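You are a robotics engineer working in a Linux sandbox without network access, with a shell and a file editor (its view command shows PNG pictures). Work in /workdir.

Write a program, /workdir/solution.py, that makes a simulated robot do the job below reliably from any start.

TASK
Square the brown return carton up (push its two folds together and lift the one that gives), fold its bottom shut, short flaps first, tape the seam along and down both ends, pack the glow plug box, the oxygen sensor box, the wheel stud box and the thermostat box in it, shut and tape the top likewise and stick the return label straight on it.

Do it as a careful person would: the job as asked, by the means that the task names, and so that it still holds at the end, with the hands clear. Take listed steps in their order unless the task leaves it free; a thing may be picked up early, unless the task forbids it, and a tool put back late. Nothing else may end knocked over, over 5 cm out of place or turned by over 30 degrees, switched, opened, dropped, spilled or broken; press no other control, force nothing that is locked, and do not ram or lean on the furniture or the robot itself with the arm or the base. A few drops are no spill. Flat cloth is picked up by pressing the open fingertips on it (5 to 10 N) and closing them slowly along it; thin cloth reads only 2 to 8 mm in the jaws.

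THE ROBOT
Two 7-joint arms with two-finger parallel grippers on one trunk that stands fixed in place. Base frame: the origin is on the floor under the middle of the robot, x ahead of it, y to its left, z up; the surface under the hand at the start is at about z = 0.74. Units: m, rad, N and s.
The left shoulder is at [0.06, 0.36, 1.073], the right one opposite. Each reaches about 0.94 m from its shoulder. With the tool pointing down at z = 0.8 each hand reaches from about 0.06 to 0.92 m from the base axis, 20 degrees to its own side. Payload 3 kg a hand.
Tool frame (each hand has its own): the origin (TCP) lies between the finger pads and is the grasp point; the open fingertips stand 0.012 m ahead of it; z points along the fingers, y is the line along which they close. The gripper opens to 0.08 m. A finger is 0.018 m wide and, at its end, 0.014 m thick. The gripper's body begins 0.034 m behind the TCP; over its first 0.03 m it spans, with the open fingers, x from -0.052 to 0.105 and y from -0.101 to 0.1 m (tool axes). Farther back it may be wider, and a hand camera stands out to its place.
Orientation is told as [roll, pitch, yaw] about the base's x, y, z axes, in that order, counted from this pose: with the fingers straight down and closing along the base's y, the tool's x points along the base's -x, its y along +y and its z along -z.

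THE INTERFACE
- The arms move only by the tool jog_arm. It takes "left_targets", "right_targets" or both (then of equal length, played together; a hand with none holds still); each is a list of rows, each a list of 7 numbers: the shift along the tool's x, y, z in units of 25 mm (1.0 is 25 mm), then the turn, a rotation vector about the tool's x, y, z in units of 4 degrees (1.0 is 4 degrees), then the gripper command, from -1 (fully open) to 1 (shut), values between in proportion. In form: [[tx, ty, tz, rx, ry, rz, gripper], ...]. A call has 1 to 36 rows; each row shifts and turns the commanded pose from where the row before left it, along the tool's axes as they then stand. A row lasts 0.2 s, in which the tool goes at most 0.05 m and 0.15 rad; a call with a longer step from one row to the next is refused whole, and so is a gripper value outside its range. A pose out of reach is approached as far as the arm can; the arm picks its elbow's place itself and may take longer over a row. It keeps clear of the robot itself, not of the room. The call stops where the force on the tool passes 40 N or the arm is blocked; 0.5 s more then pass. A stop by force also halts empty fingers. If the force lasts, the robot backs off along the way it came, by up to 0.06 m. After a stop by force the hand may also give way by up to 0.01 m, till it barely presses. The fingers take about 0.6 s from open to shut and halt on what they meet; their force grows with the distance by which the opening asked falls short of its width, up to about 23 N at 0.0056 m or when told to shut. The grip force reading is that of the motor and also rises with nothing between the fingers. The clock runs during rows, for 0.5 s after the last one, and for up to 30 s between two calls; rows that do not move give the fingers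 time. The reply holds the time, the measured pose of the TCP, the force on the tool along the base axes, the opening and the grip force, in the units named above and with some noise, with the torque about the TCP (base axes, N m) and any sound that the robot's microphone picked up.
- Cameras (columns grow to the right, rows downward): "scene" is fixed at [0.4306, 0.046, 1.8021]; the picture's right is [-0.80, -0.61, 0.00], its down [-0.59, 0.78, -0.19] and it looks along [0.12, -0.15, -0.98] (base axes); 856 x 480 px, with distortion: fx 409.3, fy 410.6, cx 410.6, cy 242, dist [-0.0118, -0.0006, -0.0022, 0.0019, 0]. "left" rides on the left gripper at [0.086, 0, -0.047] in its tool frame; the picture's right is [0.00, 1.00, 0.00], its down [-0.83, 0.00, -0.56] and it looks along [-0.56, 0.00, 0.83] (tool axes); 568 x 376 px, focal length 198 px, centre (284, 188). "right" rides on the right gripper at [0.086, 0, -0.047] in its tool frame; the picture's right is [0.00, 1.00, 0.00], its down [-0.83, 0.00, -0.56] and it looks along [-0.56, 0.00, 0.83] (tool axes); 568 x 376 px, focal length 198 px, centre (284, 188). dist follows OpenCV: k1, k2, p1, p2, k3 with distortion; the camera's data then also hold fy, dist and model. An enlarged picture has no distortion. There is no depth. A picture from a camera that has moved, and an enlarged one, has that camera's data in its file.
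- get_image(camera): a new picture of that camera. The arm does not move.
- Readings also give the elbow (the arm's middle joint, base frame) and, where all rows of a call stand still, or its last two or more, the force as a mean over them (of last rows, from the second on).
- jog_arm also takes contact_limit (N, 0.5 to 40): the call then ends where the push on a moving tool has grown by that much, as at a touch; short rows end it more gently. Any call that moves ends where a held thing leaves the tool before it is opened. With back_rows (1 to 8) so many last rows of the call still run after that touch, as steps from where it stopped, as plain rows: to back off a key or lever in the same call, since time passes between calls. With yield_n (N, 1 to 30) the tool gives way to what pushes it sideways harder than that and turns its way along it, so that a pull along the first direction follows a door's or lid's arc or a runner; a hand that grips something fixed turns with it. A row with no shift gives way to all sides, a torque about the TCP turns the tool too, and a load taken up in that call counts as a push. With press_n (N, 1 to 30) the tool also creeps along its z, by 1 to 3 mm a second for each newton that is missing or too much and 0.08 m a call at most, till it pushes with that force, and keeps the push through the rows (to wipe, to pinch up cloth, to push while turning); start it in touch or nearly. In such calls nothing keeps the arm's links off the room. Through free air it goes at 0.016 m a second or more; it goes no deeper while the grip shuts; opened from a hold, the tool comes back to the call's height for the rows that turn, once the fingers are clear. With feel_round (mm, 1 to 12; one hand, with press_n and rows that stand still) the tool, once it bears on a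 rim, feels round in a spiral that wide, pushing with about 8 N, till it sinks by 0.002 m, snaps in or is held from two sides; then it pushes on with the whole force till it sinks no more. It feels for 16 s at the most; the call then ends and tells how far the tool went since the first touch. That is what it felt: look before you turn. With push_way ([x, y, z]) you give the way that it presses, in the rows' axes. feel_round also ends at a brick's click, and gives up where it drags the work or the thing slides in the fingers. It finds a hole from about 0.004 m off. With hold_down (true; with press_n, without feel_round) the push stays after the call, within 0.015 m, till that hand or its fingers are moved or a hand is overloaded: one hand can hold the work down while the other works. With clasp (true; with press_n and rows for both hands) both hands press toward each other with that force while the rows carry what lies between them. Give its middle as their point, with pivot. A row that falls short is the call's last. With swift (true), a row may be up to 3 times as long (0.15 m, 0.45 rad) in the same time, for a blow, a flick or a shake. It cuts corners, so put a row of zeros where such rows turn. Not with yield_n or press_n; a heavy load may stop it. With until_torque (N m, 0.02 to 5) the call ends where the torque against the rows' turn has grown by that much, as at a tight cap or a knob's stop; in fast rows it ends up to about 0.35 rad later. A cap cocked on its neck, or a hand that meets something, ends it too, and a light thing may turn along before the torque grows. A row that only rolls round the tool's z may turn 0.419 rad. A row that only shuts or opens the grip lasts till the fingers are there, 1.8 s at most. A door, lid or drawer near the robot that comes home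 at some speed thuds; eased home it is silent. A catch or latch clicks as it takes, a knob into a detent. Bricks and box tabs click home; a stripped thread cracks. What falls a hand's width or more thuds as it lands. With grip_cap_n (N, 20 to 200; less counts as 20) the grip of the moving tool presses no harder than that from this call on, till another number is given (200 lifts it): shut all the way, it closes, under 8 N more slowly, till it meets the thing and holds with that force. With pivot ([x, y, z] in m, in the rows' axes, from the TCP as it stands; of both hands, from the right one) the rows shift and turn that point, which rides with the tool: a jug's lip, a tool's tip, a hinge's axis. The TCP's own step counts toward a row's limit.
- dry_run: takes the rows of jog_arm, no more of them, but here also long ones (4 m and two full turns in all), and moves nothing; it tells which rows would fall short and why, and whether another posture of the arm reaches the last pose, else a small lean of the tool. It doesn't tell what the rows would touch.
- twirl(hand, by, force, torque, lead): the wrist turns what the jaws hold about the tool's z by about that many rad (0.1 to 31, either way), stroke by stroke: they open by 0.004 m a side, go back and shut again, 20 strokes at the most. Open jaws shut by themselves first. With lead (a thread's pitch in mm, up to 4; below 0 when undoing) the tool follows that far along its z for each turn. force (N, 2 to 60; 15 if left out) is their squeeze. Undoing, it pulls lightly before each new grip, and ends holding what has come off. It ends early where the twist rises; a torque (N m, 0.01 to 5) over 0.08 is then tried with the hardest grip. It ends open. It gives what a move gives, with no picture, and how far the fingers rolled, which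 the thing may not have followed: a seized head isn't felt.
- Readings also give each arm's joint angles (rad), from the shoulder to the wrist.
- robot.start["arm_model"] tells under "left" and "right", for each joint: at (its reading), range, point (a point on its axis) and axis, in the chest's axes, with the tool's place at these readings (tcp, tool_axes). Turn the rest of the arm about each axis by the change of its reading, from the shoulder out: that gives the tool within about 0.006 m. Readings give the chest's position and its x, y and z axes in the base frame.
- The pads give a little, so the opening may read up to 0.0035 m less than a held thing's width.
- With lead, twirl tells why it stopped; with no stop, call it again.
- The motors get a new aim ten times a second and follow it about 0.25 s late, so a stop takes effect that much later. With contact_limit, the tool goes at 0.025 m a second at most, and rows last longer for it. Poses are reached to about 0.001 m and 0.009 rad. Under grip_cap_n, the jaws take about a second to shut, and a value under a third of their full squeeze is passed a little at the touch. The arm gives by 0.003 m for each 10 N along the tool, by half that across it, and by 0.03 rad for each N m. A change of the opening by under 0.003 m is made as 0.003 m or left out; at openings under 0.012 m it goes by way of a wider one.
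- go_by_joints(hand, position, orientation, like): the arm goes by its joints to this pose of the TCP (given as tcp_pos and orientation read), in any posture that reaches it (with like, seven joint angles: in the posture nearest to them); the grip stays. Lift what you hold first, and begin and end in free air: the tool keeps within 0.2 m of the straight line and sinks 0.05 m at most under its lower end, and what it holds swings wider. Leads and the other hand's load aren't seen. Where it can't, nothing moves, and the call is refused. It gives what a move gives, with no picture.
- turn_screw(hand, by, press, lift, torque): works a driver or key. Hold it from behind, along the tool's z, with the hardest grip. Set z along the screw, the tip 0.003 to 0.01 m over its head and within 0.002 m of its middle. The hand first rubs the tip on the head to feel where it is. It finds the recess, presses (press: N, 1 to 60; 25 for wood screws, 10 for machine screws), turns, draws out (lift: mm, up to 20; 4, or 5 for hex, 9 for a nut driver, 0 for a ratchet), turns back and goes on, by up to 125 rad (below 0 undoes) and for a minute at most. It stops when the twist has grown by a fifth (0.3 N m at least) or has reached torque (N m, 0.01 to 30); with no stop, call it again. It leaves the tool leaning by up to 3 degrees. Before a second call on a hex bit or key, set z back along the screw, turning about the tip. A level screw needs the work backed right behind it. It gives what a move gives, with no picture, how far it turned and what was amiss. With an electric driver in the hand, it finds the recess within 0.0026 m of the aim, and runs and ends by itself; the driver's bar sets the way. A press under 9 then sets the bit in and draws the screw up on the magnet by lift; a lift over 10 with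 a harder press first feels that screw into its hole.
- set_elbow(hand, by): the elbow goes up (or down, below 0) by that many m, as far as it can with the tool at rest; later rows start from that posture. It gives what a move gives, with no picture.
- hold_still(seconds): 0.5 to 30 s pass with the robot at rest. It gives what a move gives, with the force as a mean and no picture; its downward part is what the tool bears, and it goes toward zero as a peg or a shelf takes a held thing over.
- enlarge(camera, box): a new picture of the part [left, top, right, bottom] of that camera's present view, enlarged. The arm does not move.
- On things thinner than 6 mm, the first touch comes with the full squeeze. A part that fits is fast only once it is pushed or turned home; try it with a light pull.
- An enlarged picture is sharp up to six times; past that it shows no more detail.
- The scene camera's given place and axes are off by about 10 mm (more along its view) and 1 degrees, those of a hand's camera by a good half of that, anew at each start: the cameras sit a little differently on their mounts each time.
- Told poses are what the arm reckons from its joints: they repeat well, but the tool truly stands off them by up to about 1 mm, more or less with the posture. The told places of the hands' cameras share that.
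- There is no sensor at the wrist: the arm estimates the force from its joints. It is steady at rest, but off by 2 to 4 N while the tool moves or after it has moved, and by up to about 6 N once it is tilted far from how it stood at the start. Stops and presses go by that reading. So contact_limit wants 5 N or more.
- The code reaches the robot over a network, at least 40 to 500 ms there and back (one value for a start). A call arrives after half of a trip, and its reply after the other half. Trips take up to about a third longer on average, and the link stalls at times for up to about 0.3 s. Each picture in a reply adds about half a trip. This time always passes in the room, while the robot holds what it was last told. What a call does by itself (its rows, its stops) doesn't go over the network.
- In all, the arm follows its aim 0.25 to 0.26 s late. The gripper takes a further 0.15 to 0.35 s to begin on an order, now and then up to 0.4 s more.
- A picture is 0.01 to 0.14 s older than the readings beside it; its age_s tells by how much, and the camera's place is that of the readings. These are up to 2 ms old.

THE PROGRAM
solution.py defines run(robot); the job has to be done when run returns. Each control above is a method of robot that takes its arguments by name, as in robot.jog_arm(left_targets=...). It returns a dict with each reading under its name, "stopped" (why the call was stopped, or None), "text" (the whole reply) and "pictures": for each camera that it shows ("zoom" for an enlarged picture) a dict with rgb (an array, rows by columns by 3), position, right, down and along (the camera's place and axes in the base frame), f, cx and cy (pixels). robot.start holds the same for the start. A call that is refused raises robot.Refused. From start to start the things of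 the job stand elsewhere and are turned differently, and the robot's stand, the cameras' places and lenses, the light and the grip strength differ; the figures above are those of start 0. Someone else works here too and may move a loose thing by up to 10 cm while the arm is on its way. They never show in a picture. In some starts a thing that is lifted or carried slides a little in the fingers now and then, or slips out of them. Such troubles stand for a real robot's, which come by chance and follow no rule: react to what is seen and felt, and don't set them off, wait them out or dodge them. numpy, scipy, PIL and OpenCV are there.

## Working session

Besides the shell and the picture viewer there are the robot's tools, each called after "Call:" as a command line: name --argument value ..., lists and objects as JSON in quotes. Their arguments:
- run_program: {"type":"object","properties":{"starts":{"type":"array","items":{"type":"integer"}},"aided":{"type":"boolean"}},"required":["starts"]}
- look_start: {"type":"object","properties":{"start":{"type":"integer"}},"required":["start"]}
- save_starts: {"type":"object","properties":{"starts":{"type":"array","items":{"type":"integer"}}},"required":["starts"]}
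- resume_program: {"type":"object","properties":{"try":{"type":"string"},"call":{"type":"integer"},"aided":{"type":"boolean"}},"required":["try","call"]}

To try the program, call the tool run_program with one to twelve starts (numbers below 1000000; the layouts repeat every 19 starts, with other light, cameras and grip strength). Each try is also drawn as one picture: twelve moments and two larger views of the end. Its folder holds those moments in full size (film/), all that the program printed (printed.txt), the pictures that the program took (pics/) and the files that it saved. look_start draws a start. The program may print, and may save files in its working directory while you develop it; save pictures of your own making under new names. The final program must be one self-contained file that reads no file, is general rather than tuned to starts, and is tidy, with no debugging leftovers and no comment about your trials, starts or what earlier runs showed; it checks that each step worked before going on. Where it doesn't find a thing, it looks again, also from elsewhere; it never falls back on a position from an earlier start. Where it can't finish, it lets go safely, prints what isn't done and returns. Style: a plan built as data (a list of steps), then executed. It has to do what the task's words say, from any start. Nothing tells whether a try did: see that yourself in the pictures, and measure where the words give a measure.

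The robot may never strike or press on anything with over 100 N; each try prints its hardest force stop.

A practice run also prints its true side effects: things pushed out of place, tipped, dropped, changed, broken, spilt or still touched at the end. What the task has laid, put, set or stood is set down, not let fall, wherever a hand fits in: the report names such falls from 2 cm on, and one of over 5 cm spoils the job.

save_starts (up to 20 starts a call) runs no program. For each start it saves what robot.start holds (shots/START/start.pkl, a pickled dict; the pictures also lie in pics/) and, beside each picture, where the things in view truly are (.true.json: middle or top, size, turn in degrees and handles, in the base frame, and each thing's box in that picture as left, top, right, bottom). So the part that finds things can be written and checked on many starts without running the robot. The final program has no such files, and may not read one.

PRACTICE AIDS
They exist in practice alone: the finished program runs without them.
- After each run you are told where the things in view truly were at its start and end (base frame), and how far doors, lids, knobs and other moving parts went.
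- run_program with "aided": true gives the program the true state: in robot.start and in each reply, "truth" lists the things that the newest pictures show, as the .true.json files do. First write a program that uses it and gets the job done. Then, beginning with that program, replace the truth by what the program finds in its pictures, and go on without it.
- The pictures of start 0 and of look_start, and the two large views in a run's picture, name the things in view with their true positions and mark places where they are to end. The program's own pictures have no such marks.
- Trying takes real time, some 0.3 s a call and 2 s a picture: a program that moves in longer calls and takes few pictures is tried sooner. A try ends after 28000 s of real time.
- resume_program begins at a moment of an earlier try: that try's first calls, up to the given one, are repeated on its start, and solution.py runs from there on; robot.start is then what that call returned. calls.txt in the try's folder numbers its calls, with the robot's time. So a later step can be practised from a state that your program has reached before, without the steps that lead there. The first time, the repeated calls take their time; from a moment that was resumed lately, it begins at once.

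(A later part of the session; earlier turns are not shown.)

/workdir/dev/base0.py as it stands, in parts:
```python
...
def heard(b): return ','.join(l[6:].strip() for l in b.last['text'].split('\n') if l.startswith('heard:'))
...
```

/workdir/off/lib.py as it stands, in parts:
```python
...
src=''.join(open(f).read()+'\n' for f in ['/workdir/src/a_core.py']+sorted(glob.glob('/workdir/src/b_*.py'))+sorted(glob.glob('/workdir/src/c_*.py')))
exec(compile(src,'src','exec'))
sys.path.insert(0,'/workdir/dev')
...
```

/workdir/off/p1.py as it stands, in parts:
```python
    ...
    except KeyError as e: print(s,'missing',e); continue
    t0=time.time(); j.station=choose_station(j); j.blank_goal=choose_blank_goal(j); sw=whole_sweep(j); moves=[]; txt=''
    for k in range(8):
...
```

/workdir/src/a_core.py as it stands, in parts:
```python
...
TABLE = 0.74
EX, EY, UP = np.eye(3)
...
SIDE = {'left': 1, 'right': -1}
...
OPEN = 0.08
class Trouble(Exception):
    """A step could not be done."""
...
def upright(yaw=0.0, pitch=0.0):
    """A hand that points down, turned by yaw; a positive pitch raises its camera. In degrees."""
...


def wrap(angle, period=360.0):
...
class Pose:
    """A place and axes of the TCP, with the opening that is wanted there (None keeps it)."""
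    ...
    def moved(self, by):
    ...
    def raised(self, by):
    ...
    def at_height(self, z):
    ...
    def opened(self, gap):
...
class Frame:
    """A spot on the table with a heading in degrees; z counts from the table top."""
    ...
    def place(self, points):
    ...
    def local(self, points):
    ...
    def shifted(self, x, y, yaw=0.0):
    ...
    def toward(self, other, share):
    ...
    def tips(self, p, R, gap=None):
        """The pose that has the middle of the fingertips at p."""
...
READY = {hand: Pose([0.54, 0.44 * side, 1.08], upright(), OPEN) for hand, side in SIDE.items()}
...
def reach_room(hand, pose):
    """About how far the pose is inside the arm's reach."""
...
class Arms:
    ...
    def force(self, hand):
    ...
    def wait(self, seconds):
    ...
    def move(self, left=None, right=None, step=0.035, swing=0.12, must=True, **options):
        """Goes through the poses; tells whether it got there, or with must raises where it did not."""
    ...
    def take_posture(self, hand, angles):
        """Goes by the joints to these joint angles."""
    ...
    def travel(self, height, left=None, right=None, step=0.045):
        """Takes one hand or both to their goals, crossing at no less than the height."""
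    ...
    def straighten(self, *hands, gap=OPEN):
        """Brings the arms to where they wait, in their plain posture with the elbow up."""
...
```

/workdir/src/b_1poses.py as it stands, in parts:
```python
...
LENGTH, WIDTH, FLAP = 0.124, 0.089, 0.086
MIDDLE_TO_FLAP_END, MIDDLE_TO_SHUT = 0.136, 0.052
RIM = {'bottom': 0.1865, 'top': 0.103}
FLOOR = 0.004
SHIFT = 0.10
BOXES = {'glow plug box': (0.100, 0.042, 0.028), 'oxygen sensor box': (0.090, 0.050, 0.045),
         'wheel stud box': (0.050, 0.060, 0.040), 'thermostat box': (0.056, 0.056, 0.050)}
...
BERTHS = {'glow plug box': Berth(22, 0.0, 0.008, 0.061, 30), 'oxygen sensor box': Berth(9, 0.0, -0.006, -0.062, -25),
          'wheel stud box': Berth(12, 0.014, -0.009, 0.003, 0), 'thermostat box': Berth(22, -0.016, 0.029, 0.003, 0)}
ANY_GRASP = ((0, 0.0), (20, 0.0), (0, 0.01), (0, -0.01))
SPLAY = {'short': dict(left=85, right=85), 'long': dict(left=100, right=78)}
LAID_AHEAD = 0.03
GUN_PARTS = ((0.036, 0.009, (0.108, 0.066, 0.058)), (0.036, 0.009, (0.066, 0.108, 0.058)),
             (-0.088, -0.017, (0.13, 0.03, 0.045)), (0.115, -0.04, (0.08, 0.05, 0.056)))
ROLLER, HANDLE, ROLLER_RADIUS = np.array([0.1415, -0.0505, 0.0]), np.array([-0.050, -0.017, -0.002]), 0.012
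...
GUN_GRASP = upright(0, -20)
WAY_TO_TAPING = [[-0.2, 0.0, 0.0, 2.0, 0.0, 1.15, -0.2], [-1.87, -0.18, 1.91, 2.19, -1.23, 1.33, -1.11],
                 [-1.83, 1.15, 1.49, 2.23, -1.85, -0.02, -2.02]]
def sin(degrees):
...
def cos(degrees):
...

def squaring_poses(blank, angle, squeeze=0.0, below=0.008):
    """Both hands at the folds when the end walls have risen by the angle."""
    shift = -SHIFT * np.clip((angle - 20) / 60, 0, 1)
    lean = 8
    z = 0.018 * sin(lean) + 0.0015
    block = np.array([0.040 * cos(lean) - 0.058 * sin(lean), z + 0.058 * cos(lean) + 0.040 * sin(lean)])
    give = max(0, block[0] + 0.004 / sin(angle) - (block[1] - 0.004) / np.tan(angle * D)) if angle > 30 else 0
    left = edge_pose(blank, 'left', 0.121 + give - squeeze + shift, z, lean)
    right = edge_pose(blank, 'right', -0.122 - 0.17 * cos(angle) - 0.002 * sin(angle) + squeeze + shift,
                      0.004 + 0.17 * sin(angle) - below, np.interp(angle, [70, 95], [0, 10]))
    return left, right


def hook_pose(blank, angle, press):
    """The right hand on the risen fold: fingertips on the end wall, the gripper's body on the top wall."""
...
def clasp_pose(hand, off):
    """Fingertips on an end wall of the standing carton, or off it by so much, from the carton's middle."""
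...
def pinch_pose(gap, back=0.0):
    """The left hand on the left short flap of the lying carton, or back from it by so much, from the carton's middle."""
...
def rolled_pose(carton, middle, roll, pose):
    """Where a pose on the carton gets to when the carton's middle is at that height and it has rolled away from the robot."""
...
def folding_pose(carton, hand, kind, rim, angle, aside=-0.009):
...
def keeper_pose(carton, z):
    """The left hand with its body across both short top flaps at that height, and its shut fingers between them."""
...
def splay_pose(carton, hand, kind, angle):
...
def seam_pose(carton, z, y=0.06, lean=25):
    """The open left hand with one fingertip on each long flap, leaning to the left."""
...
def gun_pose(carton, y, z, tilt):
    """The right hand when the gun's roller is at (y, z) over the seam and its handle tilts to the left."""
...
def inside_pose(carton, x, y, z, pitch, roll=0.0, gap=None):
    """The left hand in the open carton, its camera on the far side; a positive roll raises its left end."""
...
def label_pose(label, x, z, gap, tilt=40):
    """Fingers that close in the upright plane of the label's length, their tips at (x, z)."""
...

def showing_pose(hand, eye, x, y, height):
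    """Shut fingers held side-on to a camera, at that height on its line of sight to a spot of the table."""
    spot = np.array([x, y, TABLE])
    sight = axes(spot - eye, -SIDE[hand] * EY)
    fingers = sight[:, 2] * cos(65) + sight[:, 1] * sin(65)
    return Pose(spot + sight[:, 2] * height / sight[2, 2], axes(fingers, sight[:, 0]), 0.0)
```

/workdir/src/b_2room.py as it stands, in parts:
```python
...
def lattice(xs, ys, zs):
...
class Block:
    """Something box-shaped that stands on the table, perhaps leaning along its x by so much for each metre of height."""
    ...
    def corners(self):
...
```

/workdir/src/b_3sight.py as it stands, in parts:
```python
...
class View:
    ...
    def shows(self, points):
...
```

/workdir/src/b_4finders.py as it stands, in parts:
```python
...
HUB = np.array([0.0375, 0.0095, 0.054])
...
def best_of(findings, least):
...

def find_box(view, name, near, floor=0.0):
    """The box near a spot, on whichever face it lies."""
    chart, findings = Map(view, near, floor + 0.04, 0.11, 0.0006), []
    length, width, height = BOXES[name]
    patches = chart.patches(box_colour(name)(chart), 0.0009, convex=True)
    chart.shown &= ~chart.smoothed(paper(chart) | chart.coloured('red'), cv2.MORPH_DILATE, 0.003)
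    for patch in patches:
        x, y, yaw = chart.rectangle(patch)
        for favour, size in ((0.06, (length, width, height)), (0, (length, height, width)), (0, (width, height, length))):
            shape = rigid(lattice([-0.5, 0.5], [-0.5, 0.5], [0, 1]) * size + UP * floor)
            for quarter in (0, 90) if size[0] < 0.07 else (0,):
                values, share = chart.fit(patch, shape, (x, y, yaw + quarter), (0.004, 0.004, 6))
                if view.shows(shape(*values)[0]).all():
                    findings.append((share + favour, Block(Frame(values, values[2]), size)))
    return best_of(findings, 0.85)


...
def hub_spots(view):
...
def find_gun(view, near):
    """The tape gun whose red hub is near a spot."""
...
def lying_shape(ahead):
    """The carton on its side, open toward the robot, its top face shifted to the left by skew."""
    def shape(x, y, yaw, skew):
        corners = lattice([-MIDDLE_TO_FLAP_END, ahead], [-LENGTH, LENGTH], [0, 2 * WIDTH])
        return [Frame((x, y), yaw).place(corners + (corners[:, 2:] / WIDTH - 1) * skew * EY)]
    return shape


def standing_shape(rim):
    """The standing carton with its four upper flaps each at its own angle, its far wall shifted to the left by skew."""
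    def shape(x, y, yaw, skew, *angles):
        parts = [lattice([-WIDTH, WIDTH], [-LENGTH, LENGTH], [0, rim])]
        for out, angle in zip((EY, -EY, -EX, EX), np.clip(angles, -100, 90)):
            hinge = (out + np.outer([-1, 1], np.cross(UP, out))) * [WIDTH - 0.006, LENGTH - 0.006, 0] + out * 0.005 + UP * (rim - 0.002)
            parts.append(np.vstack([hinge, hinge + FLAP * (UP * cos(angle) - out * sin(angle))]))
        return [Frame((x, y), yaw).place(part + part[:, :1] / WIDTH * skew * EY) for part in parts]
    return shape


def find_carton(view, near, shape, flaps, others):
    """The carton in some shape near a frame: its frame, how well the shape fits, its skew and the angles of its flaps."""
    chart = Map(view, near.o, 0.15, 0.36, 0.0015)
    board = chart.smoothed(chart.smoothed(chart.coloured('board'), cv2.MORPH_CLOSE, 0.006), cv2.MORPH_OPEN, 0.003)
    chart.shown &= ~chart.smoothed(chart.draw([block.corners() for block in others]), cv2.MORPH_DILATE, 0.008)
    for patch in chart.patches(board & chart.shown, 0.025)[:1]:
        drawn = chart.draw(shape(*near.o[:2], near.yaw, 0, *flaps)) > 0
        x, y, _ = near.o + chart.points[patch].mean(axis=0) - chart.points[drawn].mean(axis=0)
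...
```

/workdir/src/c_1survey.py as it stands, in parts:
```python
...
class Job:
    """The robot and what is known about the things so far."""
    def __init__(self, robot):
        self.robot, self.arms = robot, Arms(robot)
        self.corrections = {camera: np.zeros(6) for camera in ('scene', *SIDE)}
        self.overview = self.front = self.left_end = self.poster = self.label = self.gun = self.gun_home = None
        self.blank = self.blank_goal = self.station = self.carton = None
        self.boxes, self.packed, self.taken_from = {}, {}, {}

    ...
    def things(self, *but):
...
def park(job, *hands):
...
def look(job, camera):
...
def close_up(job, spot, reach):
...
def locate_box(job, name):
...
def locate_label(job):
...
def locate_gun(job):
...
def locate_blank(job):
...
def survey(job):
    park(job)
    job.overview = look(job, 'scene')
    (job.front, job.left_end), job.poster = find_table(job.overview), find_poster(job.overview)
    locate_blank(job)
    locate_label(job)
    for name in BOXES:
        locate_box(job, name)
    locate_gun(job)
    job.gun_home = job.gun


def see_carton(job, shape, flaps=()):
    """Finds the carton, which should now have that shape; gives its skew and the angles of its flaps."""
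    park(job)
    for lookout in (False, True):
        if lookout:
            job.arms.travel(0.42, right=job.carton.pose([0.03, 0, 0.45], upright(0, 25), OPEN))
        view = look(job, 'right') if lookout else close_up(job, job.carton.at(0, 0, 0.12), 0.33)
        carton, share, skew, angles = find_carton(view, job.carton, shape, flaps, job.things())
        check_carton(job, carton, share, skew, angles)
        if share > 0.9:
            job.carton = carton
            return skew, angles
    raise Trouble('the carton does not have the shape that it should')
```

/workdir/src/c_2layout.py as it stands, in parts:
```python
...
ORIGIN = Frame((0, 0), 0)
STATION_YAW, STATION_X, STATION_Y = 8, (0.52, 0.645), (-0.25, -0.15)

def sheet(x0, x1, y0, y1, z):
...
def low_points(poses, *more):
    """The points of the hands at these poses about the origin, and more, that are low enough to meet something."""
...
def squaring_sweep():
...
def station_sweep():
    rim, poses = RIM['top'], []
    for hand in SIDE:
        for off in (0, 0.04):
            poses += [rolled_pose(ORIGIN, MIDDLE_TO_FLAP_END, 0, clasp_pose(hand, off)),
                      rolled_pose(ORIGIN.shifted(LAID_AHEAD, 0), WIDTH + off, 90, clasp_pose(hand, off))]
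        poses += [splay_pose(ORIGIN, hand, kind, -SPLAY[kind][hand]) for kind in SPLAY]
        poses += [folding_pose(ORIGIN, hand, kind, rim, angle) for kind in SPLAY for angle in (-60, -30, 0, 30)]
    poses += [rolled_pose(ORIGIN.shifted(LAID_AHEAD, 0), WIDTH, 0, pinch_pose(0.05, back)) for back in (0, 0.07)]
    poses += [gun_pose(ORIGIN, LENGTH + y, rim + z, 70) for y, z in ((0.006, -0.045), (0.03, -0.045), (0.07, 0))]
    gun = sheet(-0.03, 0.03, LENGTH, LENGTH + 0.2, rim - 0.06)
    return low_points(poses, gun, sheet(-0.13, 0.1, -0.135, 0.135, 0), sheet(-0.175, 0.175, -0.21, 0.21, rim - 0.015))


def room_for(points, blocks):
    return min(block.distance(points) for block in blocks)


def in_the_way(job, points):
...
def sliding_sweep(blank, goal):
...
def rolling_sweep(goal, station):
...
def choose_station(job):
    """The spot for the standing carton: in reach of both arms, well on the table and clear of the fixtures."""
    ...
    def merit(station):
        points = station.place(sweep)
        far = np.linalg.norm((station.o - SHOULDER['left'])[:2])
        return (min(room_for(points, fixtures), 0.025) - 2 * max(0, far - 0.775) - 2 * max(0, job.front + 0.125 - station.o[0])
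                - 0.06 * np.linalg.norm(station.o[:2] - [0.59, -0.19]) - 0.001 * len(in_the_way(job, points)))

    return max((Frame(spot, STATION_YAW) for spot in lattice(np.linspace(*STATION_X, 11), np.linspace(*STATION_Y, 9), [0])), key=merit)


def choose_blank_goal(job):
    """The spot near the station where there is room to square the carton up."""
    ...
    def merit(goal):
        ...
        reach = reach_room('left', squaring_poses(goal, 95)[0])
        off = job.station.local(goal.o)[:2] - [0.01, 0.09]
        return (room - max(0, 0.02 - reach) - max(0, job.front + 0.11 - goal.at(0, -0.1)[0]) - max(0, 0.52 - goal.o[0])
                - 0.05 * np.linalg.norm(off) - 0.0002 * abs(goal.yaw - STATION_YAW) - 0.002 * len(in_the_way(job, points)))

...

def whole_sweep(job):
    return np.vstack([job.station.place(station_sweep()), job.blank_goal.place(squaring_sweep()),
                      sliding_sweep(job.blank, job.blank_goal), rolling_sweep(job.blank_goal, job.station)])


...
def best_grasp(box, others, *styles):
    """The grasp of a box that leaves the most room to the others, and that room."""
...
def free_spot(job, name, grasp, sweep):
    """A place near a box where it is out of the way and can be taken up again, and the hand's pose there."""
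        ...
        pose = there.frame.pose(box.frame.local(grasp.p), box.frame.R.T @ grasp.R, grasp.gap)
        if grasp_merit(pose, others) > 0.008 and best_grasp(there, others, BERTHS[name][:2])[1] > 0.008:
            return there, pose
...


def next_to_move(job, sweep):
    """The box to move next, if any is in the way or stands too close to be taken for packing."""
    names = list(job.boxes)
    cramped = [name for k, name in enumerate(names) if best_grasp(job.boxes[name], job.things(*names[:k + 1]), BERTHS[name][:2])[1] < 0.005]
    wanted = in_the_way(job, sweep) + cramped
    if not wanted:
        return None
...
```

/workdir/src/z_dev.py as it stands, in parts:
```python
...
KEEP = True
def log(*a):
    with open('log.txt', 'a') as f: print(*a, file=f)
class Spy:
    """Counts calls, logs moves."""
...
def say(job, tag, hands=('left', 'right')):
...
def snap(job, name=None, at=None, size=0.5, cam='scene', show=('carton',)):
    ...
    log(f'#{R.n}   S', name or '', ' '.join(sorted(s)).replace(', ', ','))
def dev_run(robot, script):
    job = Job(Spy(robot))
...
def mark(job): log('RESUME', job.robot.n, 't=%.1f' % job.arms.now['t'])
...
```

```bash
cd /workdir/src; python3 - <<'E'
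s=open('c_2layout.py').read()
s=s.replace("STATION_YAW, STATION_X, STATION_Y = 8, (0.52, 0.645), (-0.25, -0.15)","STATION_X, STATION_Y = (0.485, 0.645), (-0.25, -0.15)")
s=s.replace('''        for off in (0, 0.04):
            poses += [rolled_pose(ORIGIN, MIDDLE_TO_FLAP_END, 0, clasp_pose(hand, off)),
                      rolled_pose(ORIGIN.shifted(LAID_AHEAD, 0), WIDTH + off, 90, clasp_pose(hand, off))]
''','''        poses += [rolled_pose(ORIGIN, MIDDLE_TO_FLAP_END, 0, clasp_pose(hand, off)) for off in (0, 0.02)]
''')
s=s.replace('''    poses += [rolled_pose(ORIGIN.shifted(LAID_AHEAD, 0), WIDTH, 0, pinch_pose(0.05, back)) for back in (0, 0.07)]
''','')
s=s.replace("sheet(-0.13, 0.1, -0.135, 0.135, 0)","sheet(-0.1, 0.1, -0.135, 0.135, 0)")
s=s.replace('''def room_for(''','''def laying_sweep():
    poses = [rolled_pose(ORIGIN, WIDTH + off, 90, clasp_pose(hand, off)) for hand in SIDE for off in (0, 0.012)]
    poses += [rolled_pose(ORIGIN, WIDTH, 0, pinch_pose(0.05, back)) for back in (0, 0.07)]
    return low_points(poses, sheet(-0.14, 0.06, -0.135, 0.135, 0))


def room_for(''')
s=s.replace('''                - 0.06 * np.linalg.norm(station.o[:2] - [0.59, -0.19]) - 0.001 * len(in_the_way(job, points)))

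    return max((Frame(spot, STATION_YAW) for spot in lattice(np.linspace(*STATION_X, 11), np.linspace(*STATION_Y, 9), [0])), key=merit)
''','''                - 0.06 * np.linalg.norm(station.o[:2] - [0.58, -0.2]) - 0.001 * len(in_the_way(job, points)))

    spots = lattice(np.linspace(*STATION_X, 17), np.linspace(*STATION_Y, 9), [0])
    return max((Frame(spot, np.interp(spot[0], [0.48, 0.55], [4, 8])) for spot in spots), key=merit)


def choose_lying_place(job):
    """The spot near the station where the carton rests halfway through being turned over."""
    sweep, fixtures = laying_sweep(), job.fixtures()

    def merit(place):
        return (min(room_for(place.place(sweep), fixtures), 0.022) - max(0, job.front + 0.1 - place.o[0]) - 0.2 * max(0, 0.54 - place.o[0])
                - 0.05 * np.linalg.norm(job.station.local(place.o) - [0.03, 0, 0]) - 0.0002 * abs(place.yaw - job.station.yaw))

    offsets = lattice(np.linspace(-0.03, 0.06, 7), np.linspace(-0.04, 0.04, 5), [-5, 0, 5, 10])
    return max((job.station.shifted(*offset) for offset in offsets), key=merit)
''')
s=s.replace("abs(goal.yaw - STATION_YAW)","abs(goal.yaw - job.station.yaw)").replace("- max(0, 0.52 - goal.o[0])","- 0.3 * max(0, 0.54 - goal.o[0])")
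s=s.replace('''def whole_sweep(job):
    return np.vstack([job.station.place(station_sweep()), job.blank_goal.place(squaring_sweep()),
                      sliding_sweep(job.blank, job.blank_goal), rolling_sweep(job.blank_goal, job.station)])
''','''def lay_out_work(job):
    job.station = choose_station(job)
    job.blank_goal, job.lying_place = choose_blank_goal(job), choose_lying_place(job)
    log('station', np.round(job.station.o[:2], 3), 'goal', np.round(job.station.local(job.blank_goal.o)[:2], 2), round(job.blank_goal.yaw), 'lying', np.round(job.station.local(job.lying_place.o)[:2], 2), round(job.lying_place.yaw))


def whole_sweep(job):
    """All the room that the work on the carton still needs."""
    sweeps = [job.station.place(station_sweep()), job.lying_place.place(laying_sweep())]
    if job.state in ('flat', 'tube'):
        sweeps += [job.blank_goal.place(squaring_sweep()), sliding_sweep(job.blank, job.blank_goal), rolling_sweep(job.blank_goal, job.station)]
    return np.vstack(sweeps)


def open_carton(frame):
    return [Block(frame, (2 * WIDTH, 0.38, 0.17)), Block(frame, (0.32, 2 * LENGTH, 0.17))]
''')
s=s.replace("best_grasp(there, others, BERTHS[name][:2])[1] > 0.008","best_grasp(there, others + open_carton(job.station), BERTHS[name][:2])[1] > 0.008")
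s=s.replace('''    cramped = [name for k, name in enumerate(names) if best_grasp(job.boxes[name], job.things(*names[:k + 1]), BERTHS[name][:2])[1] < 0.005]
''','''    cramped = [name for k, name in enumerate(names)
               if best_grasp(job.boxes[name], job.things(*names[:k + 1]) + open_carton(job.station), BERTHS[name][:2])[1] < 0.005]
''')
open('c_2layout.py','w').write(s)

s=open('c_1survey.py').read()
s=s.replace("self.blank = self.blank_goal = self.station = self.carton = None","self.blank = self.blank_goal = self.station = self.lying_place = self.carton = None\n        self.state = 'flat'")
a=s.index('def see_carton')
s=s[:a]+'''def agree(one, other, period=360):
    return np.linalg.norm(one.o - other.o) < 0.008 and abs(wrap(one.yaw - other.yaw, period)) < 7


def notice_changes(job):
    """Looks anew for whatever is no longer where it was."""
    park(job)
    view = look(job, 'scene')
    for name, box in job.boxes.items():
        seen = find_box(view, name, box.frame.o, least=0.7)
        if view.shows(box.corners()).all() and not (seen and agree(seen.frame, box.frame, 90)):
            log('changed', name)
            locate_box(job, name)
    for seen in filter(None, [find_gun(view, spot) for spot in hub_spots(view)]):
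        if not agree(seen, job.gun):
            log('changed gun')
            job.gun = seen


def see_carton(job, state):
    """Finds the carton, which should be in that state now."""
    if state == 'flat':
        return locate_blank(job)
    park(job)
    for lookout in (False, True):
        if lookout:
            job.arms.travel(0.42, right=job.carton.pose([0.03, 0, 0.45], upright(0, 25), OPEN))
        view = look(job, 'right') if lookout else close_up(job, job.carton.at(0, 0, 0.12), 0.33)
        carton, share, skew, angles = find_carton(view, job.carton, *STATES[state], job.things())
        check_carton(job, state, carton, share, skew, angles)
        if share > 0.9 and abs(skew) < 0.014:
            job.carton, job.state = carton, state
            return
    raise Trouble('the carton does not have the shape that it should')


'''
s=s.replace("    job.gun_home = job.gun\n","").replace(" = self.gun_home","")
open('c_1survey.py','w').write(s)

s=open('b_4finders.py').read()
s=s.replace("def find_box(view, name, near, floor=0.0):","def find_box(view, name, near, floor=0.0, least=0.85):")
s=s.replace('''size)))
    return best_of(findings, 0.85)''','''size)))
    return best_of(findings, least)''')
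s=s.replace('''def standing_shape(rim):
    """The standing carton with its four upper flaps each at its own angle, its far wall shifted to the left by skew."""
    def shape(x, y, yaw, skew, *angles):''','''def standing_shape(end, *flaps):
    """The standing carton with its left, right, near and far flap at about these angles, its far wall shifted to the left by skew."""
    rim, play = RIM[end], np.where(np.array(flaps) < 20, 30, 10)

    def shape(x, y, yaw, skew, *angles):''')
s=s.replace("np.clip(angles, -100, 90)","np.clip(angles, flaps - play, flaps + play)")
s=s.replace('''skew * EY) for part in parts]
    return shape
''','''skew * EY) for part in parts]
    return shape, flaps


STATES = {'tube': lying_shape(MIDDLE_TO_FLAP_END), 'bottom open': standing_shape('bottom', 0, 0, 0, 0),
          'bottom half shut': standing_shape('bottom', 90, 90, 0, 0), 'bottom folded': standing_shape('bottom', 90, 90, 50, 50),
          'bottom taped': standing_shape('bottom', 90, 90, 90, 90), 'on its side': lying_shape(MIDDLE_TO_SHUT),
          'top open': standing_shape('top', 0, 0, 0, 0), 'top wide open': standing_shape('top', -45, -45, -53, -41),
          'top half shut': standing_shape('top', 60, 60, -53, -41), 'top folded': standing_shape('top', 90, 90, 50, 50),
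          'top taped': standing_shape('top', 90, 90, 90, 90)}
''')
s=s.replace('''* skew * EY)]
    return shape
''','''* skew * EY)]
    return shape, ()
''')
open('b_4finders.py','w').write(s)
s=open('b_1poses.py').read()
s=s.replace("LAID_AHEAD = 0.03\n","")
s=s.replace('''def squaring_poses(''','''def sliding_pose(blank, hand, z, lean):
    """Shut fingers on the flat carton; to reach farther the left hand leans toward its shoulder."""
    if hand == 'left' and lean:
        return blank.tips([-0.03, 0.06, z + 0.009 * sin(lean)], upright(135, lean), 0.0)
    return blank.tips([0, -0.1 + 0.1 * SIDE[hand], z], upright(-90 * SIDE[hand], 2), 0.0)


def squaring_poses(''')
s=s.replace('''def showing_pose(''','''def dab_pose(label, x, y, z, gap=0.0):
    """The right hand's fingertips on a spot of the label, leaning away from the hand that holds it."""
    return label.tips([x, y, z + 0.009 * sin(10)], upright(180, -10), gap)


def showing_pose(''')
open('b_1poses.py','w').write(s)
E
cat > c_3carton.py <<'E'
# ---------------------------------------------------------------- shaping the carton

def both(make, values):
    return {hand: [make(hand, v) for v in values] for hand in SIDE}


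def lift_hands(job, by, *hands):
    job.arms.move(**{hand: job.arms.aim[hand].raised(by) for hand in hands or SIDE})


def slide_blank(job):
    """Presses both hands on the flat carton and draws it to where it is to be squared up."""
    arms, goal = job.arms, job.blank_goal
    for _ in range(3):
        blank = job.blank
        if np.linalg.norm(blank.o - goal.o) < 0.01 and abs(blank.yaw - goal.yaw) < 2.5:
            return
        lean = next((lean for lean in (0, 10, 20) if reach_room('left', sliding_pose(blank, 'left', 0, lean)) > 0.02), 30)
        arms.travel(0.18, **{hand: sliding_pose(blank, hand, 0.04, lean) for hand in SIDE})
        arms.move(**{hand: sliding_pose(blank, hand, 0.0055, lean) for hand in SIDE}, step=0.008)
        say(job, 'press')
        arms.move(**both(lambda hand, k: sliding_pose(blank.toward(goal, k), hand, 0.0055, lean), (0.25, 0.5, 0.75, 1)), step=0.012, swing=0.04)
        lift_hands(job, 0.06)
        locate_blank(job)
    raise Trouble('the flat carton does not follow the hands')


def square_up(job):
    """Pushes the two folds together, lifts the right one, and bends the tube past square so that it stays open."""
    slide_blank(job)
    arms, blank = job.arms, job.blank
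    job.carton = blank.shifted(0, -SHIFT - 0.01)
    left, right = squaring_poses(blank, 2, -0.008)
    arms.travel(0.16, left=left.raised(0.04), right=right.raised(0.04))
    arms.move(left, right.at_height(0.014), step=0.01, contact_limit=10)
    for stages, step in ((PUSHING, 0.004), (LIFTING, 0.01)):
        arms.move(*map(list, zip(*(squaring_poses(blank, *stage) for stage in stages))), step=step)
    for press in (-0.03, -0.008, -0.004, -0.001, 0.002, 0.005):
        arms.move(right=hook_pose(blank, 95, press), step=0.004)
        if arms.force('right')[2] > 8:
            break
    say(job, f'hook{press}')
    away = arms.aim['left'].moved(blank.R @ [0, 0.05, 0.07])
    arms.move(left=[away, away.moved(blank.R @ [0, 0.17, 0.13])], step=0.025)
    arms.move(right=[hook_pose(blank, angle, press) for angle in (105, 115, 125, 132)], step=0.012)
    say(job, 'over', ['right'])
    arms.wait(6)
    arms.move(right=[hook_pose(blank, angle, press - 0.003) for angle in (125, 115, 105, 95)] + [hook_pose(blank, 85, -0.012)], step=0.015)
    arms.move(right=arms.aim['right'].moved(blank.R @ [0, -0.06, 0.03]))


def quarter_roll(job, grips, below, ahead, goal, drawn_by):
    """Rolls the held carton a quarter turn over its far edge, which is drawn to its place by that angle."""
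    edges = job.carton.shifted(ahead, 0), goal.shifted(-below, 0)

    def at(hand, angle, lift):
        frame = edges[0].toward(edges[1], min(1, angle / drawn_by)).shifted(below * sin(angle) - ahead * cos(angle), 0)
        return rolled_pose(frame, below * cos(angle) + ahead * sin(angle) + lift, angle, grips[hand])

    job.arms.move(**{hand: [at(hand, angle, 0.004) for angle in range(0, 91, 10)] for hand in grips}, step=0.012, swing=0.07)
    job.carton = goal
    job.arms.move(**{hand: at(hand, 90, -0.001) for hand in grips}, step=0.003)
    say(job, 'down', list(grips))


def stand_up(job, ahead):
    """Takes the lying carton by a near short flap and stands it on the station with that end up."""
    arms = job.arms

    def at(gap, back):
        return rolled_pose(job.carton, WIDTH, 0, pinch_pose(gap, back))

    arms.travel(0.27, left=Pose(at(0.05, 0.08).at_height(0.25).p, job.carton.R @ upright(180, 35), 0.05))
    arms.move(left=[at(0.05, 0.07).raised(0.04), at(0.05, 0.035)])
    arms.move(left=at(0.05, 0.0), step=0.012)
    arms.move(left=at(0.0, 0.0))
    say(job, 'pinch', ['left'])
    if not 0.0015 < arms.gap('left') < 0.007:
        raise Trouble('the flap is not between the fingers')
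    quarter_roll(job, {'left': pinch_pose(0.0)}, WIDTH, ahead, job.station, 50)
    for back in (0.0, 0.06):
        arms.move(left=rolled_pose(job.carton, ahead, 90, pinch_pose(0.04, back)), step=0.02)
    arms.straighten('left')


def lay_down(job):
    """Clasps the end walls of the standing carton and lays it down with its open end toward the robot."""
    arms = job.arms

    def at(hand, off, lift=0.0):
        return rolled_pose(job.carton, MIDDLE_TO_FLAP_END + lift, 0, clasp_pose(hand, off))

    arms.straighten(*SIDE)
    arms.travel(0.26, **{hand: at(hand, 0.04, 0.06) for hand in SIDE})
    arms.move(**both(at, (0.02,)))
    arms.move(**both(at, (0.002, -0.005)), step=0.005)
    say(job, 'clasp')
    if (arms.force('left') - arms.force('right')) @ job.carton.R[:, 1] < 6:
        raise Trouble('the carton is not between the hands')
    quarter_roll(job, {hand: clasp_pose(hand, -0.005) for hand in SIDE}, MIDDLE_TO_FLAP_END, WIDTH, job.lying_place, 90)
    arms.move(**both(lambda hand, off: rolled_pose(job.carton, WIDTH, 90, clasp_pose(hand, off)), (0.003, 0.012)), step=0.005)
    arms.move(**{hand: rolled_pose(job.carton, WIDTH + 0.06, 90, clasp_pose(hand, 0.05)) for hand in SIDE})
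    arms.straighten(*SIDE)


def leave_flaps(job, poses):
    job.arms.move(**{hand: pose.moved(job.carton.R @ [0, 0.035 * SIDE[hand], 0.09]) for hand, pose in poses.items()})


def fold_short_flaps(job, end, start, depth, seconds):
    """Bends both short flaps in, so far and so long that they spring back only a little."""
    arms, rim = job.arms, RIM[end]

    def at(hand, angle):
        return folding_pose(job.carton, hand, 'short', rim, angle)

    arms.travel(rim + 0.14, **{hand: at(hand, start).raised(0.06) for hand in SIDE})
    arms.move(**both(at, (start,)), step=0.025)
    arms.move(**both(at, np.linspace(start, depth, 13)), step=0.01)
    say(job, 'short')
    arms.wait(seconds)
    arms.move(**both(at, (depth - 15, 90, 70, 50)), step=0.01)
    leave_flaps(job, {hand: at(hand, 50) for hand in SIDE})


def fold_long_bottom_flaps(job):
    arms, rim = job.arms, RIM['bottom']

    def at(hand, angle):
        return folding_pose(job.carton, hand, 'long', rim, angle)

    arms.travel(rim + 0.15, **{hand: at(hand, -25).raised(0.06) for hand in SIDE})
    arms.move(**both(at, (-25,)), step=0.025)
    arms.move(**both(at, (-10, 5, 20, 40, 60, 75, 90)), step=0.01)
    say(job, 'long')
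    arms.wait(8)
    arms.move(**both(at, (70, 45, 35)), step=0.012)
    leave_flaps(job, {hand: at(hand, 35) for hand in SIDE})


def fold_long_top_flaps(job):
    """The left hand keeps the short flaps down till the far long flap lies on them, then it folds the near one."""
    arms, carton, rim = job.arms, job.carton, RIM['top']

    def at(hand, *angles):
        return [folding_pose(carton, hand, 'long', rim, angle, {'left': 0.0, 'right': 0.04}[hand]) for angle in angles]

    arms.travel(0.25, left=keeper_pose(carton, 0.24), right=at('right', -54)[0].moved(carton.R @ [0, -0.1, 0.1]))
    arms.move(left=keeper_pose(carton, 0.17), step=0.02)
    arms.move(left=keeper_pose(carton, rim - 0.004), step=0.008)
    arms.move(right=[at('right', -54)[0].raised(0.05)] + at('right', -54), step=0.02)
    arms.move(right=at('right', *range(-40, 81, 10)), step=0.01)
    say(job, 'far80')
    arms.move(left=[keeper_pose(carton, 0.19), keeper_pose(carton, 0.25).moved(carton.R @ [-0.03, 0.08, 0])], step=0.02)
    arms.move(right=at('right', 90) + [at('right', 90)[0].raised(-0.01)], step=0.006)
    arms.travel(0.22, left=at('left', -64)[0].raised(0.07))
    arms.move(left=at('left', -64), step=0.02)
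    arms.move(left=at('left', *range(-50, 101, 10)), step=0.01)
    say(job, 'near')
    arms.wait(6)
    arms.move(**{hand: at(hand, 70, 45, 25) for hand in SIDE}, step=0.012)
    leave_flaps(job, {hand: at(hand, 25)[0] for hand in SIDE})


def splay_flaps(job):
    """Bends the top flaps outward, to give the hand room for packing."""
    arms = job.arms
    for kind, far in SPLAY.items():
        def at(hand, angle):
            return splay_pose(job.carton, hand, kind, max(angle, -far[hand]))

        arms.travel(0.25, **{hand: at(hand, 15).raised(0.06) for hand in SIDE})
        arms.move(**both(at, (15,)), step=0.02)
        arms.move(**both(at, (0, -15, -30, -45, -60, -78, -100)), step=0.01)
        say(job, 'splay')
        arms.wait(2)
        arms.move(**both(at, (-55, -35, -20)), step=0.012)
        leave_flaps(job, {hand: at(hand, -20) for hand in SIDE})


E
cat > c_4things.py <<'E'
# ---------------------------------------------------------------- taking things and setting them down

def grip(job, hand, grasp, widths):
    """Comes down on a thing from just above, grips it and lifts it a little."""
    arms = job.arms
    arms.move(**{hand: grasp}, step=0.012, contact_limit=10)
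    arms.move(**{hand: grasp.opened(0.0)})
    say(job, 'grip', [hand])
    if not any(-0.004 < arms.gap(hand) - width < 0.003 for width in widths):
        raise Trouble('the fingers did not get a proper hold')
    job.taken_from[hand] = grasp
    arms.move(**{hand: grasp.opened(0.0).raised(0.03)}, step=0.01)


def set_down(job, hand, pose, height):
    arms = job.arms
    arms.travel(height, **{hand: pose.opened(0.0).raised(0.025)}, step=0.03)
    arms.move(**{hand: pose.opened(0.0)}, step=0.005, contact_limit=9, must=False)
    say(job, 'set down', [hand])
    arms.move(**{hand: arms.aim[hand].opened(pose.gap)})
    del job.taken_from[hand]
    lift_hands(job, 0.1, hand)


def hover_over_box(job, name, others, *styles):
    """Brings the left hand over a box and makes sure that it is still there; gives the grasp for it."""
    for _ in range(4):
        box = job.boxes[name]
        grasp, room = best_grasp(box, job.things(name) + others, *styles)
        if room < 0:
            raise Trouble(f'there is no room to take the {name}')
        job.arms.travel(0.25, left=grasp.raised(0.07).opened(OPEN))
        seen = find_box(look(job, 'left'), name, box.frame.o)
        check(job, name, seen, 'hover room %.0f' % (room * 1000))
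        if seen and agree(seen.frame, box.frame, 90):
            job.arms.move(left=grasp.raised(0.03), step=0.02)
            return grasp
        if seen:
            job.boxes[name] = seen
        else:
            locate_box(job, name)
    raise Trouble(f'the {name} is not where it seems to be')


def make_room(job):
    """Sets aside the boxes that are in the way of the work or too close to be taken."""
    notice_changes(job)
    sweep = whole_sweep(job)
    for _ in range(8):
        name = next_to_move(job, sweep)
        if name is None:
            return
        grasp = hover_over_box(job, name, [] if job.state == 'flat' else open_carton(job.carton), *ANY_GRASP)
        there, pose = free_spot(job, name, grasp, sweep)
        grip(job, 'left', grasp, there.size[:2])
        set_down(job, 'left', pose, there.size[2] + 0.1)
        job.boxes[name] = there
        locate_box(job, name)
    raise Trouble('the boxes are still in the way')


def pack(job, name):
    """Sets a box down in its berth. The long ones go in at the ends, with the hand rolled to clear the rim."""
    arms, berth = job.arms, BERTHS[name]
    locate_box(job, name)
    grasp = hover_over_box(job, name, open_carton(job.carton), berth[:2])
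    size = job.boxes[name].size
    grip(job, 'left', grasp, size[:2])
    width = arms.gap('left')
    down = FLOOR * (2 if berth.roll else 1) + size[2] * cos(berth.roll) + width / 2 * sin(abs(berth.roll)) + 0.0015

    def at(z, share, gap=None):
        return inside_pose(job.carton, berth.x, berth.y * share, z, berth.pitch, berth.roll * share, gap)

    arms.travel(0.26, left=at(0.26, 0), step=0.03)
    arms.move(left=[at(0.2, 0.3), at(down + 0.07, 1)], step=0.02)
    arms.move(left=at(down, 1), step=0.008, contact_limit=12, must=False)
    reached = arms.pose('left').p[2] - TABLE
    say(job, 'in %.0f' % ((reached - down) * 1000), ['left'])
    if reached > down + 0.012 and arms.gap('left') > width - 0.005:
        raise Trouble(f'something keeps the {name} from going in')
    for gap in (width + 0.008, width + 0.024) if berth.roll else (width + 0.009,):
        arms.move(left=at(reached, 1, gap))
    del job.taken_from['left']
    arms.move(left=[at(down + 0.07, 1), at(0.24, 0)], step=0.02)
    arms.move(left=inside_pose(job.carton, -0.05, 0, 0.25, 25, gap=OPEN))
    seen = find_box(look(job, 'left'), name, job.carton.at(0, berth.y), FLOOR, 0.75)
    check(job, name, seen, 'packed')
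    if seen is None:
        raise Trouble(f'the {name} does not show in the carton')
    job.packed[name] = seen
    del job.boxes[name]


# ---------------------------------------------------------------- the tape

def take_gun(job):
    arms = job.arms
    locate_gun(job)
    for _ in range(4):
        arms.travel(0.25, right=job.gun.pose([-0.01, -0.01, 0.17], upright(0, 20), OPEN))
        seen = find_gun(look(job, 'right'), job.gun.at(*HUB))
        check(job, 'tape gun', seen, 'hover')
        if seen and agree(seen, job.gun):
            grasp = job.gun.pose(HANDLE + UP * 0.029, GUN_GRASP, 0.056)
            arms.move(right=[grasp.raised(0.08), grasp.raised(0.035)])
            return grip(job, 'right', grasp, [0.023])
        if seen:
            job.gun = seen
        else:
            locate_gun(job)
    raise Trouble('the tape gun is not where it seems to be')


def guide_gun(job, *way, step=0.008):
    job.arms.move(right=[gun_pose(job.carton, *spot) for spot in way], step=step, swing=0.07)
    return job.arms.heard.count('rip')


def stroke(job, start, end, out, tilt):
    """Rolls the gun along a face of the carton, keeping up the pressure; gives how often it heard tape come off."""
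    arms, start, end, out = job.arms, np.array(start), np.array(end), np.array(out)

    def roll_to(spot, depth, step):
        return guide_gun(job, (*(spot + out * (ROLLER_RADIUS - depth)), tilt), step=step)

    def push():
        return arms.force('right') @ job.carton.R[:, 1:] @ out

    roll_to(start, -0.012, 0.012)
    free, depth, rips = push(), -0.004, 0
    while push() - free < TAPE_FORCE - 2:
        if depth > 0.02:
            raise Trouble('the roller does not meet the carton')
        depth += 0.003
        rips += roll_to(start, depth, 0.004)
    log('  touch d=%.0f F=%.1f rips=%d' % (depth * 1000, push() - free, rips), end=' ')
    for spot in np.linspace(start, end, 2 + int(np.linalg.norm(end - start) / 0.04))[1:]:
        depth += np.clip((TAPE_FORCE - push() + free) / 2500, -0.002, 0.002)
        rips += roll_to(spot, depth, 0.006)
        log('| d=%.0f F=%.1f %d' % (depth * 1000, push() - free, rips), end=' ')
    log()
    return rips


def tape(job, end):
    """Runs one strip up the right end wall, along the seam and down the left end wall, while the left hand holds the carton."""
    arms, carton, rim = job.arms, job.carton, RIM[end]
    top, wall = rim + ROLLER_RADIUS, LENGTH + ROLLER_RADIUS
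    take_gun(job)
    arms.travel(0.33, right=READY['right'].opened(0.0), step=0.03)
    for angles in WAY_TO_TAPING:
        arms.take_posture('right', angles)
    arms.travel(rim + 0.13, left=seam_pose(carton, rim + 0.08))
    arms.move(left=seam_pose(carton, rim - 0.007), step=0.008)
    say(job, 'hold')
    mark(job)
    guide_gun(job, (-0.20, 0.24, -30), (-wall - 0.03, rim + 0.02, -50), step=0.02)
    rips = [stroke(job, (-LENGTH, rim - 0.043), (-LENGTH, rim - 0.007), (-1, 0), -50)]
    guide_gun(job, (-wall - 0.005, rim + 0.002, -50), (-wall + 0.002, top + 0.008, -25))
    rips += [stroke(job, (-0.116, rim), (-0.01, rim), (0, 1), 10)]
    arms.move(left=seam_pose(carton, rim + 0.04), step=0.012)
    over = [seam_pose(carton, rim + z, y, 0) for y, z in ((0.50, 0.24), (0.16, 0.22), (0.02, 0.15), (0.02, 0.02))]
    arms.move(left=over[0])
    rips += [stroke(job, (-0.01, rim), (0.116, rim), (0, 1), 10)]
    guide_gun(job, (0.120, top + 0.006, 10), (wall, top + 0.004, 40), (wall + 0.01, rim + 0.002, 70))
    arms.move(left=over[1:])
    arms.move(left=seam_pose(carton, rim - 0.007, 0.02, 0), step=0.006)
    say(job, 'pin')
    rips += [stroke(job, (LENGTH, rim - 0.01), (LENGTH, rim - 0.045), (1, 0), 70)]
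    guide_gun(job, (wall + 0.015, rim - 0.045, 70), (wall + 0.05, rim - 0.01, 70), (wall + 0.12, rim + 0.02, 70), step=0.012)
    log('  heard', arms.heard)
    arms.move(left=over[::-1])
    park(job, 'left')
    guide_gun(job, (wall + 0.06, rim + 0.07, 55), (0.08, 0.25, 10), step=0.03)
    put_gun_back(job)
    if min(rips) < 2 or sum(rips) < 14:
        raise Trouble('the tape did not take all along')


def put_gun_back(job):
    set_down(job, 'right', job.taken_from['right'], 0.38)
    job.arms.straighten('right')


# ---------------------------------------------------------------- the label

def take_label(job):
    arms = job.arms
    locate_label(job)
    label = job.label
    arms.travel(0.25, left=label_pose(label, -0.10, 0.2, 0.024))
    arms.move(left=label_pose(label, -0.07, 0.082, 0.024), step=0.02)
    arms.move(left=label_pose(label, -0.040, 0.075, 0.024), step=0.008)
    arms.move(left=[label_pose(label, -0.040, z, gap) for z, gap in ((0.076, 0.012), (0.078, 0.0), (0.080, 0.0), (0.082, 0.0), (0.082, 0.0))])
    say(job, 'label', ['left'])
    arms.move(left=[label_pose(label, x, z, 0.0) for x, z in ((-0.05, 0.095), (-0.06, 0.13))], step=0.005)
    arms.move(left=label_pose(label, -0.06, 0.22, 0.0), step=0.012)


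def stick_label(job):
    take_label(job)
    snap(job, 'l1', job.label.at(-0.03, 0, 0.15), 0.3, show=('label',))


E
cat > c_9plan.py <<'E'
# ---------------------------------------------------------------- the plan

Step = namedtuple('Step', 'name action arguments result')
PLAN = [
    Step('check the cameras', calibrate, (), None),
    Step('find the things', survey, (), None),
    Step('choose where to work', lay_out_work, (), None),
    Step('square the carton up', square_up, (), 'tube'),
    Step('stand it bottom up', stand_up, (MIDDLE_TO_FLAP_END,), 'bottom open'),
    Step('fold the short bottom flaps', fold_short_flaps, ('bottom', -25, 150, 10), 'bottom half shut'),
    Step('fold the long bottom flaps', fold_long_bottom_flaps, (), 'bottom folded'),
    Step('tape the bottom', tape, ('bottom',), 'bottom taped'),
    Step('lay the carton on its side', lay_down, (), 'on its side'),
    Step('stand it on its bottom', stand_up, (MIDDLE_TO_SHUT,), 'top open'),
    Step('open the top wide', splay_flaps, (), 'top wide open'),
    *(Step('pack the ' + name, pack, (name,), 'top wide open') for name in BOXES),
    Step('fold the short top flaps', fold_short_flaps, ('top', -58, 108, 1), 'top half shut'),
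    Step('fold the long top flaps', fold_long_top_flaps, (), 'top folded'),
    Step('tape the top', tape, ('top',), 'top taped'),
    Step('stick the label on', stick_label, (), 'top taped'),
]


def carry_out(job, step):
    if step.result:
        make_room(job)
    step.action(job, *step.arguments)
    if step.result:
        see_carton(job, step.result)


E
python3 - <<'E'
s=open('b_1poses.py').read()
s=s.replace("ANY_GRASP =","""PUSHING = ((2, 0.015), (3, 0.015), (4, 0.015), (6, 0.012), (8, 0.009), (12, 0.006), (16, 0.004), (22, 0.003), (30, 0.002))
LIFTING = ((40, 0.001), (50, 0), (60, 0), (70, 0), (80, 0), (88, 0, 0.01), (95, 0, 0.012))
ANY_GRASP =""",1)
open('b_1poses.py','w').write(s)
s=open('z_dev.py').read()
s=s.replace("def log(*a):\n    with open('log.txt', 'a') as f: print(*a, file=f)","def log(*a, **k):\n    with open('log.txt', 'a') as f: print(*a, file=f, **k)")
a=s.index('def dev_run')
s=s[:a]+'''def mark(job): log('RESUME', job.robot.n, 't=%.1f' % job.arms.now['t']); pickle.dump({k: plain(v) for k, v in vars(job).items() if k not in ('robot', 'arms', 'overview')}, open(f'job{job.robot.n}.pkl', 'wb'))
def plain(v):
    if isinstance(v, Frame): return f'Frame({v.o[:2].tolist()}, {float(v.yaw)})'
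    if isinstance(v, Block): return f'Block({plain(v.frame)}, {v.size.tolist()}, {v.lean})'
    if isinstance(v, Pose): return f'Pose({v.p.tolist()}, np.array({v.R.tolist()}), {v.gap})'
    if isinstance(v, np.ndarray): return f'np.array({v.tolist()})'
    if isinstance(v, dict): return '{' + ', '.join(f'{k!r}: {plain(x)}' for k, x in v.items()) + '}'
    return repr(v)
def check(job, name, found, note):
    t = job.robot.truth.get({'tape gun': 'red tape gun', 'flat carton': 'carton'}.get(name, name)); f = getattr(found, 'frame', found)
    s = f'#{job.robot.n}   see {name} {note or ""}'
    if f is None: return log(s, 'NONE')
    if note == 'packed': s += f' at {np.round(job.carton.local(f.o)[:2]*1000)} {wrap(f.yaw-job.carton.yaw, 180):.0f}'
    if name in BOXES and tuple(found.size) != BOXES[name]: s += ' FACE'
    if t:
        e = (f.o[:2]-t['centre'][:2])*1000; dy = wrap(f.yaw-t['yaw'], 90)
        if note == 'packed': s += f" z={(t['centre'][2]-TABLE)*1000:.0f} tilt={t.get('tilt', '')}"
        if np.abs(e).max() > 3 or abs(dy) > 3 or note == 'packed' or 'FACE' in s: log(s, 'err', np.round(e), round(dy))
    elif note == 'packed' or 'FACE' in s: log(s)
def check_carton(job, state, carton, share, skew, angles):
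    T = job.robot.truth; s = f'#{job.robot.n}   {state}: {np.round(job.station.local(carton.o)[:2]*1000)} {carton.yaw-job.station.yaw:.0f} fit {share:.3f} skew {skew*1000:.0f} {np.round(angles)}'
    t = T.get('carton inside')
    if t:
        s += f" err {np.round((carton.o[:2]-(t.get('centre') or t['top'])[:2])*1000)} {wrap(carton.yaw-t['yaw'], 90):.1f} | "
        s += ' '.join(''.join(w[0] for w in n.split()[1:])+'=%.0f' % t['now'] for n, t in sorted(T.items()) if 'now' in t and abs(t['now']) > 2.5 and not n.endswith(('back wall', 'right wall')) and not ('top' in state and 'bottom' in n))
    log(s)
STATE = None
def run(robot):
    job = Job(Spy(robot))
    if STATE:
        for k, v in STATE.items(): setattr(job, k, eval(v))
        job.overview = look(job, 'scene')
    try: script(job)
    except Exception: log(traceback.format_exc()[-500:]); snap(job, 'fail', (job.carton or Frame((0.6, -0.1), 0)).at(0, 0, 0.1), 0.7, show=('carton', 'box', 'gun'))
    log('END', job.robot.n, 't=%.0f' % job.arms.now['t'])
def steps(job, first=0, last=99):
    for k, step in list(enumerate(PLAN))[first:last]:
        log('==', k, step.name, end=' '); mark(job); job.robot.tag = step.name; carry_out(job, step)
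'''
open('z_dev.py','w').write(s)
E
cat > t0.py <<'E'
def script(job): steps(job)
E
./B t0.py; cd ../off; sed -i 's/j.station=choose_station(j); j.blank_goal=choose_blank_goal(j);/j.state="flat"; lay_out_work(j);/' p1.py; sed -i 's/^exec(compile/log=say=check=check_carton=mark=snap=lambda *a,**k: None\nexec(compile/' lib.py;  python3 p1.py 0 1 2 3 4 5 6 7 8 9 11 14 17
```

```text
0 front 0.40 st [ 0.56 -0.23] 31 goal [-0.01  0.08] -2.0 26 slide 68  ther(13) oxyg(13) t=4
1 front 0.49 st [ 0.62 -0.16] 40 goal [0.01 0.1 ] 3.0 23 slide 66  oxyg(13) t=3
2 front 0.40 st [ 0.57 -0.21] 31 goal [0.01 0.08] -2.0 16 slide 39  glow(13) t=1
3 front 0.40 st [ 0.56 -0.2 ] 13 goal [-0.07  0.  ] 8.0 24 slide 41  oxyg(8) ther(14) t=3
4 front 0.45 st [ 0.57 -0.2 ] 13 goal [-0.03  0.06] 18.0 23 slide 25  oxyg(14) ther(13) t=3
5 front 0.45 st [ 0.57 -0.2 ] 43 goal [-0.01  0.04] 8.0 24 slide 31  glow(13) ther(14) oxyg(4) t=5
6 front 0.24 st [ 0.48 -0.25] 6 goal [0.03 0.08] 14.285714285714285 9 slide 50  oxyg(10) t=2
7 front 0.34 st [ 0.55 -0.2 ] 27 goal [-0.03  0.04] 3.0 30 slide 40  oxyg(10) ther(13) glow(13) t=3
8 front 0.55 st [ 0.65 -0.15] 18 goal [0.01 0.04] 3.0 26 slide 12  glow(13) whee(13) ther(13) t=4
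9 front 0.40 st [ 0.57 -0.2 ] 29 goal [-0.01  0.1 ] -2.0 26 slide 67  ther(13) t=2
11 front 0.35 st [ 0.53 -0.24] 28 goal [-0.03  0.16] 6.571428571428571 22 slide 44  whee(14) glow(11) t=2
14 front 0.40 st [ 0.57 -0.2 ] 30 goal [-0.01  0.14] 8.0 20 slide 18  ther(13) glow(-6) t=3
17 front 0.46 st [ 0.58 -0.2 ] 29 goal [0.01 0.08] 8.0 43 slide 55  whee(13) oxyg(13) t=3
```

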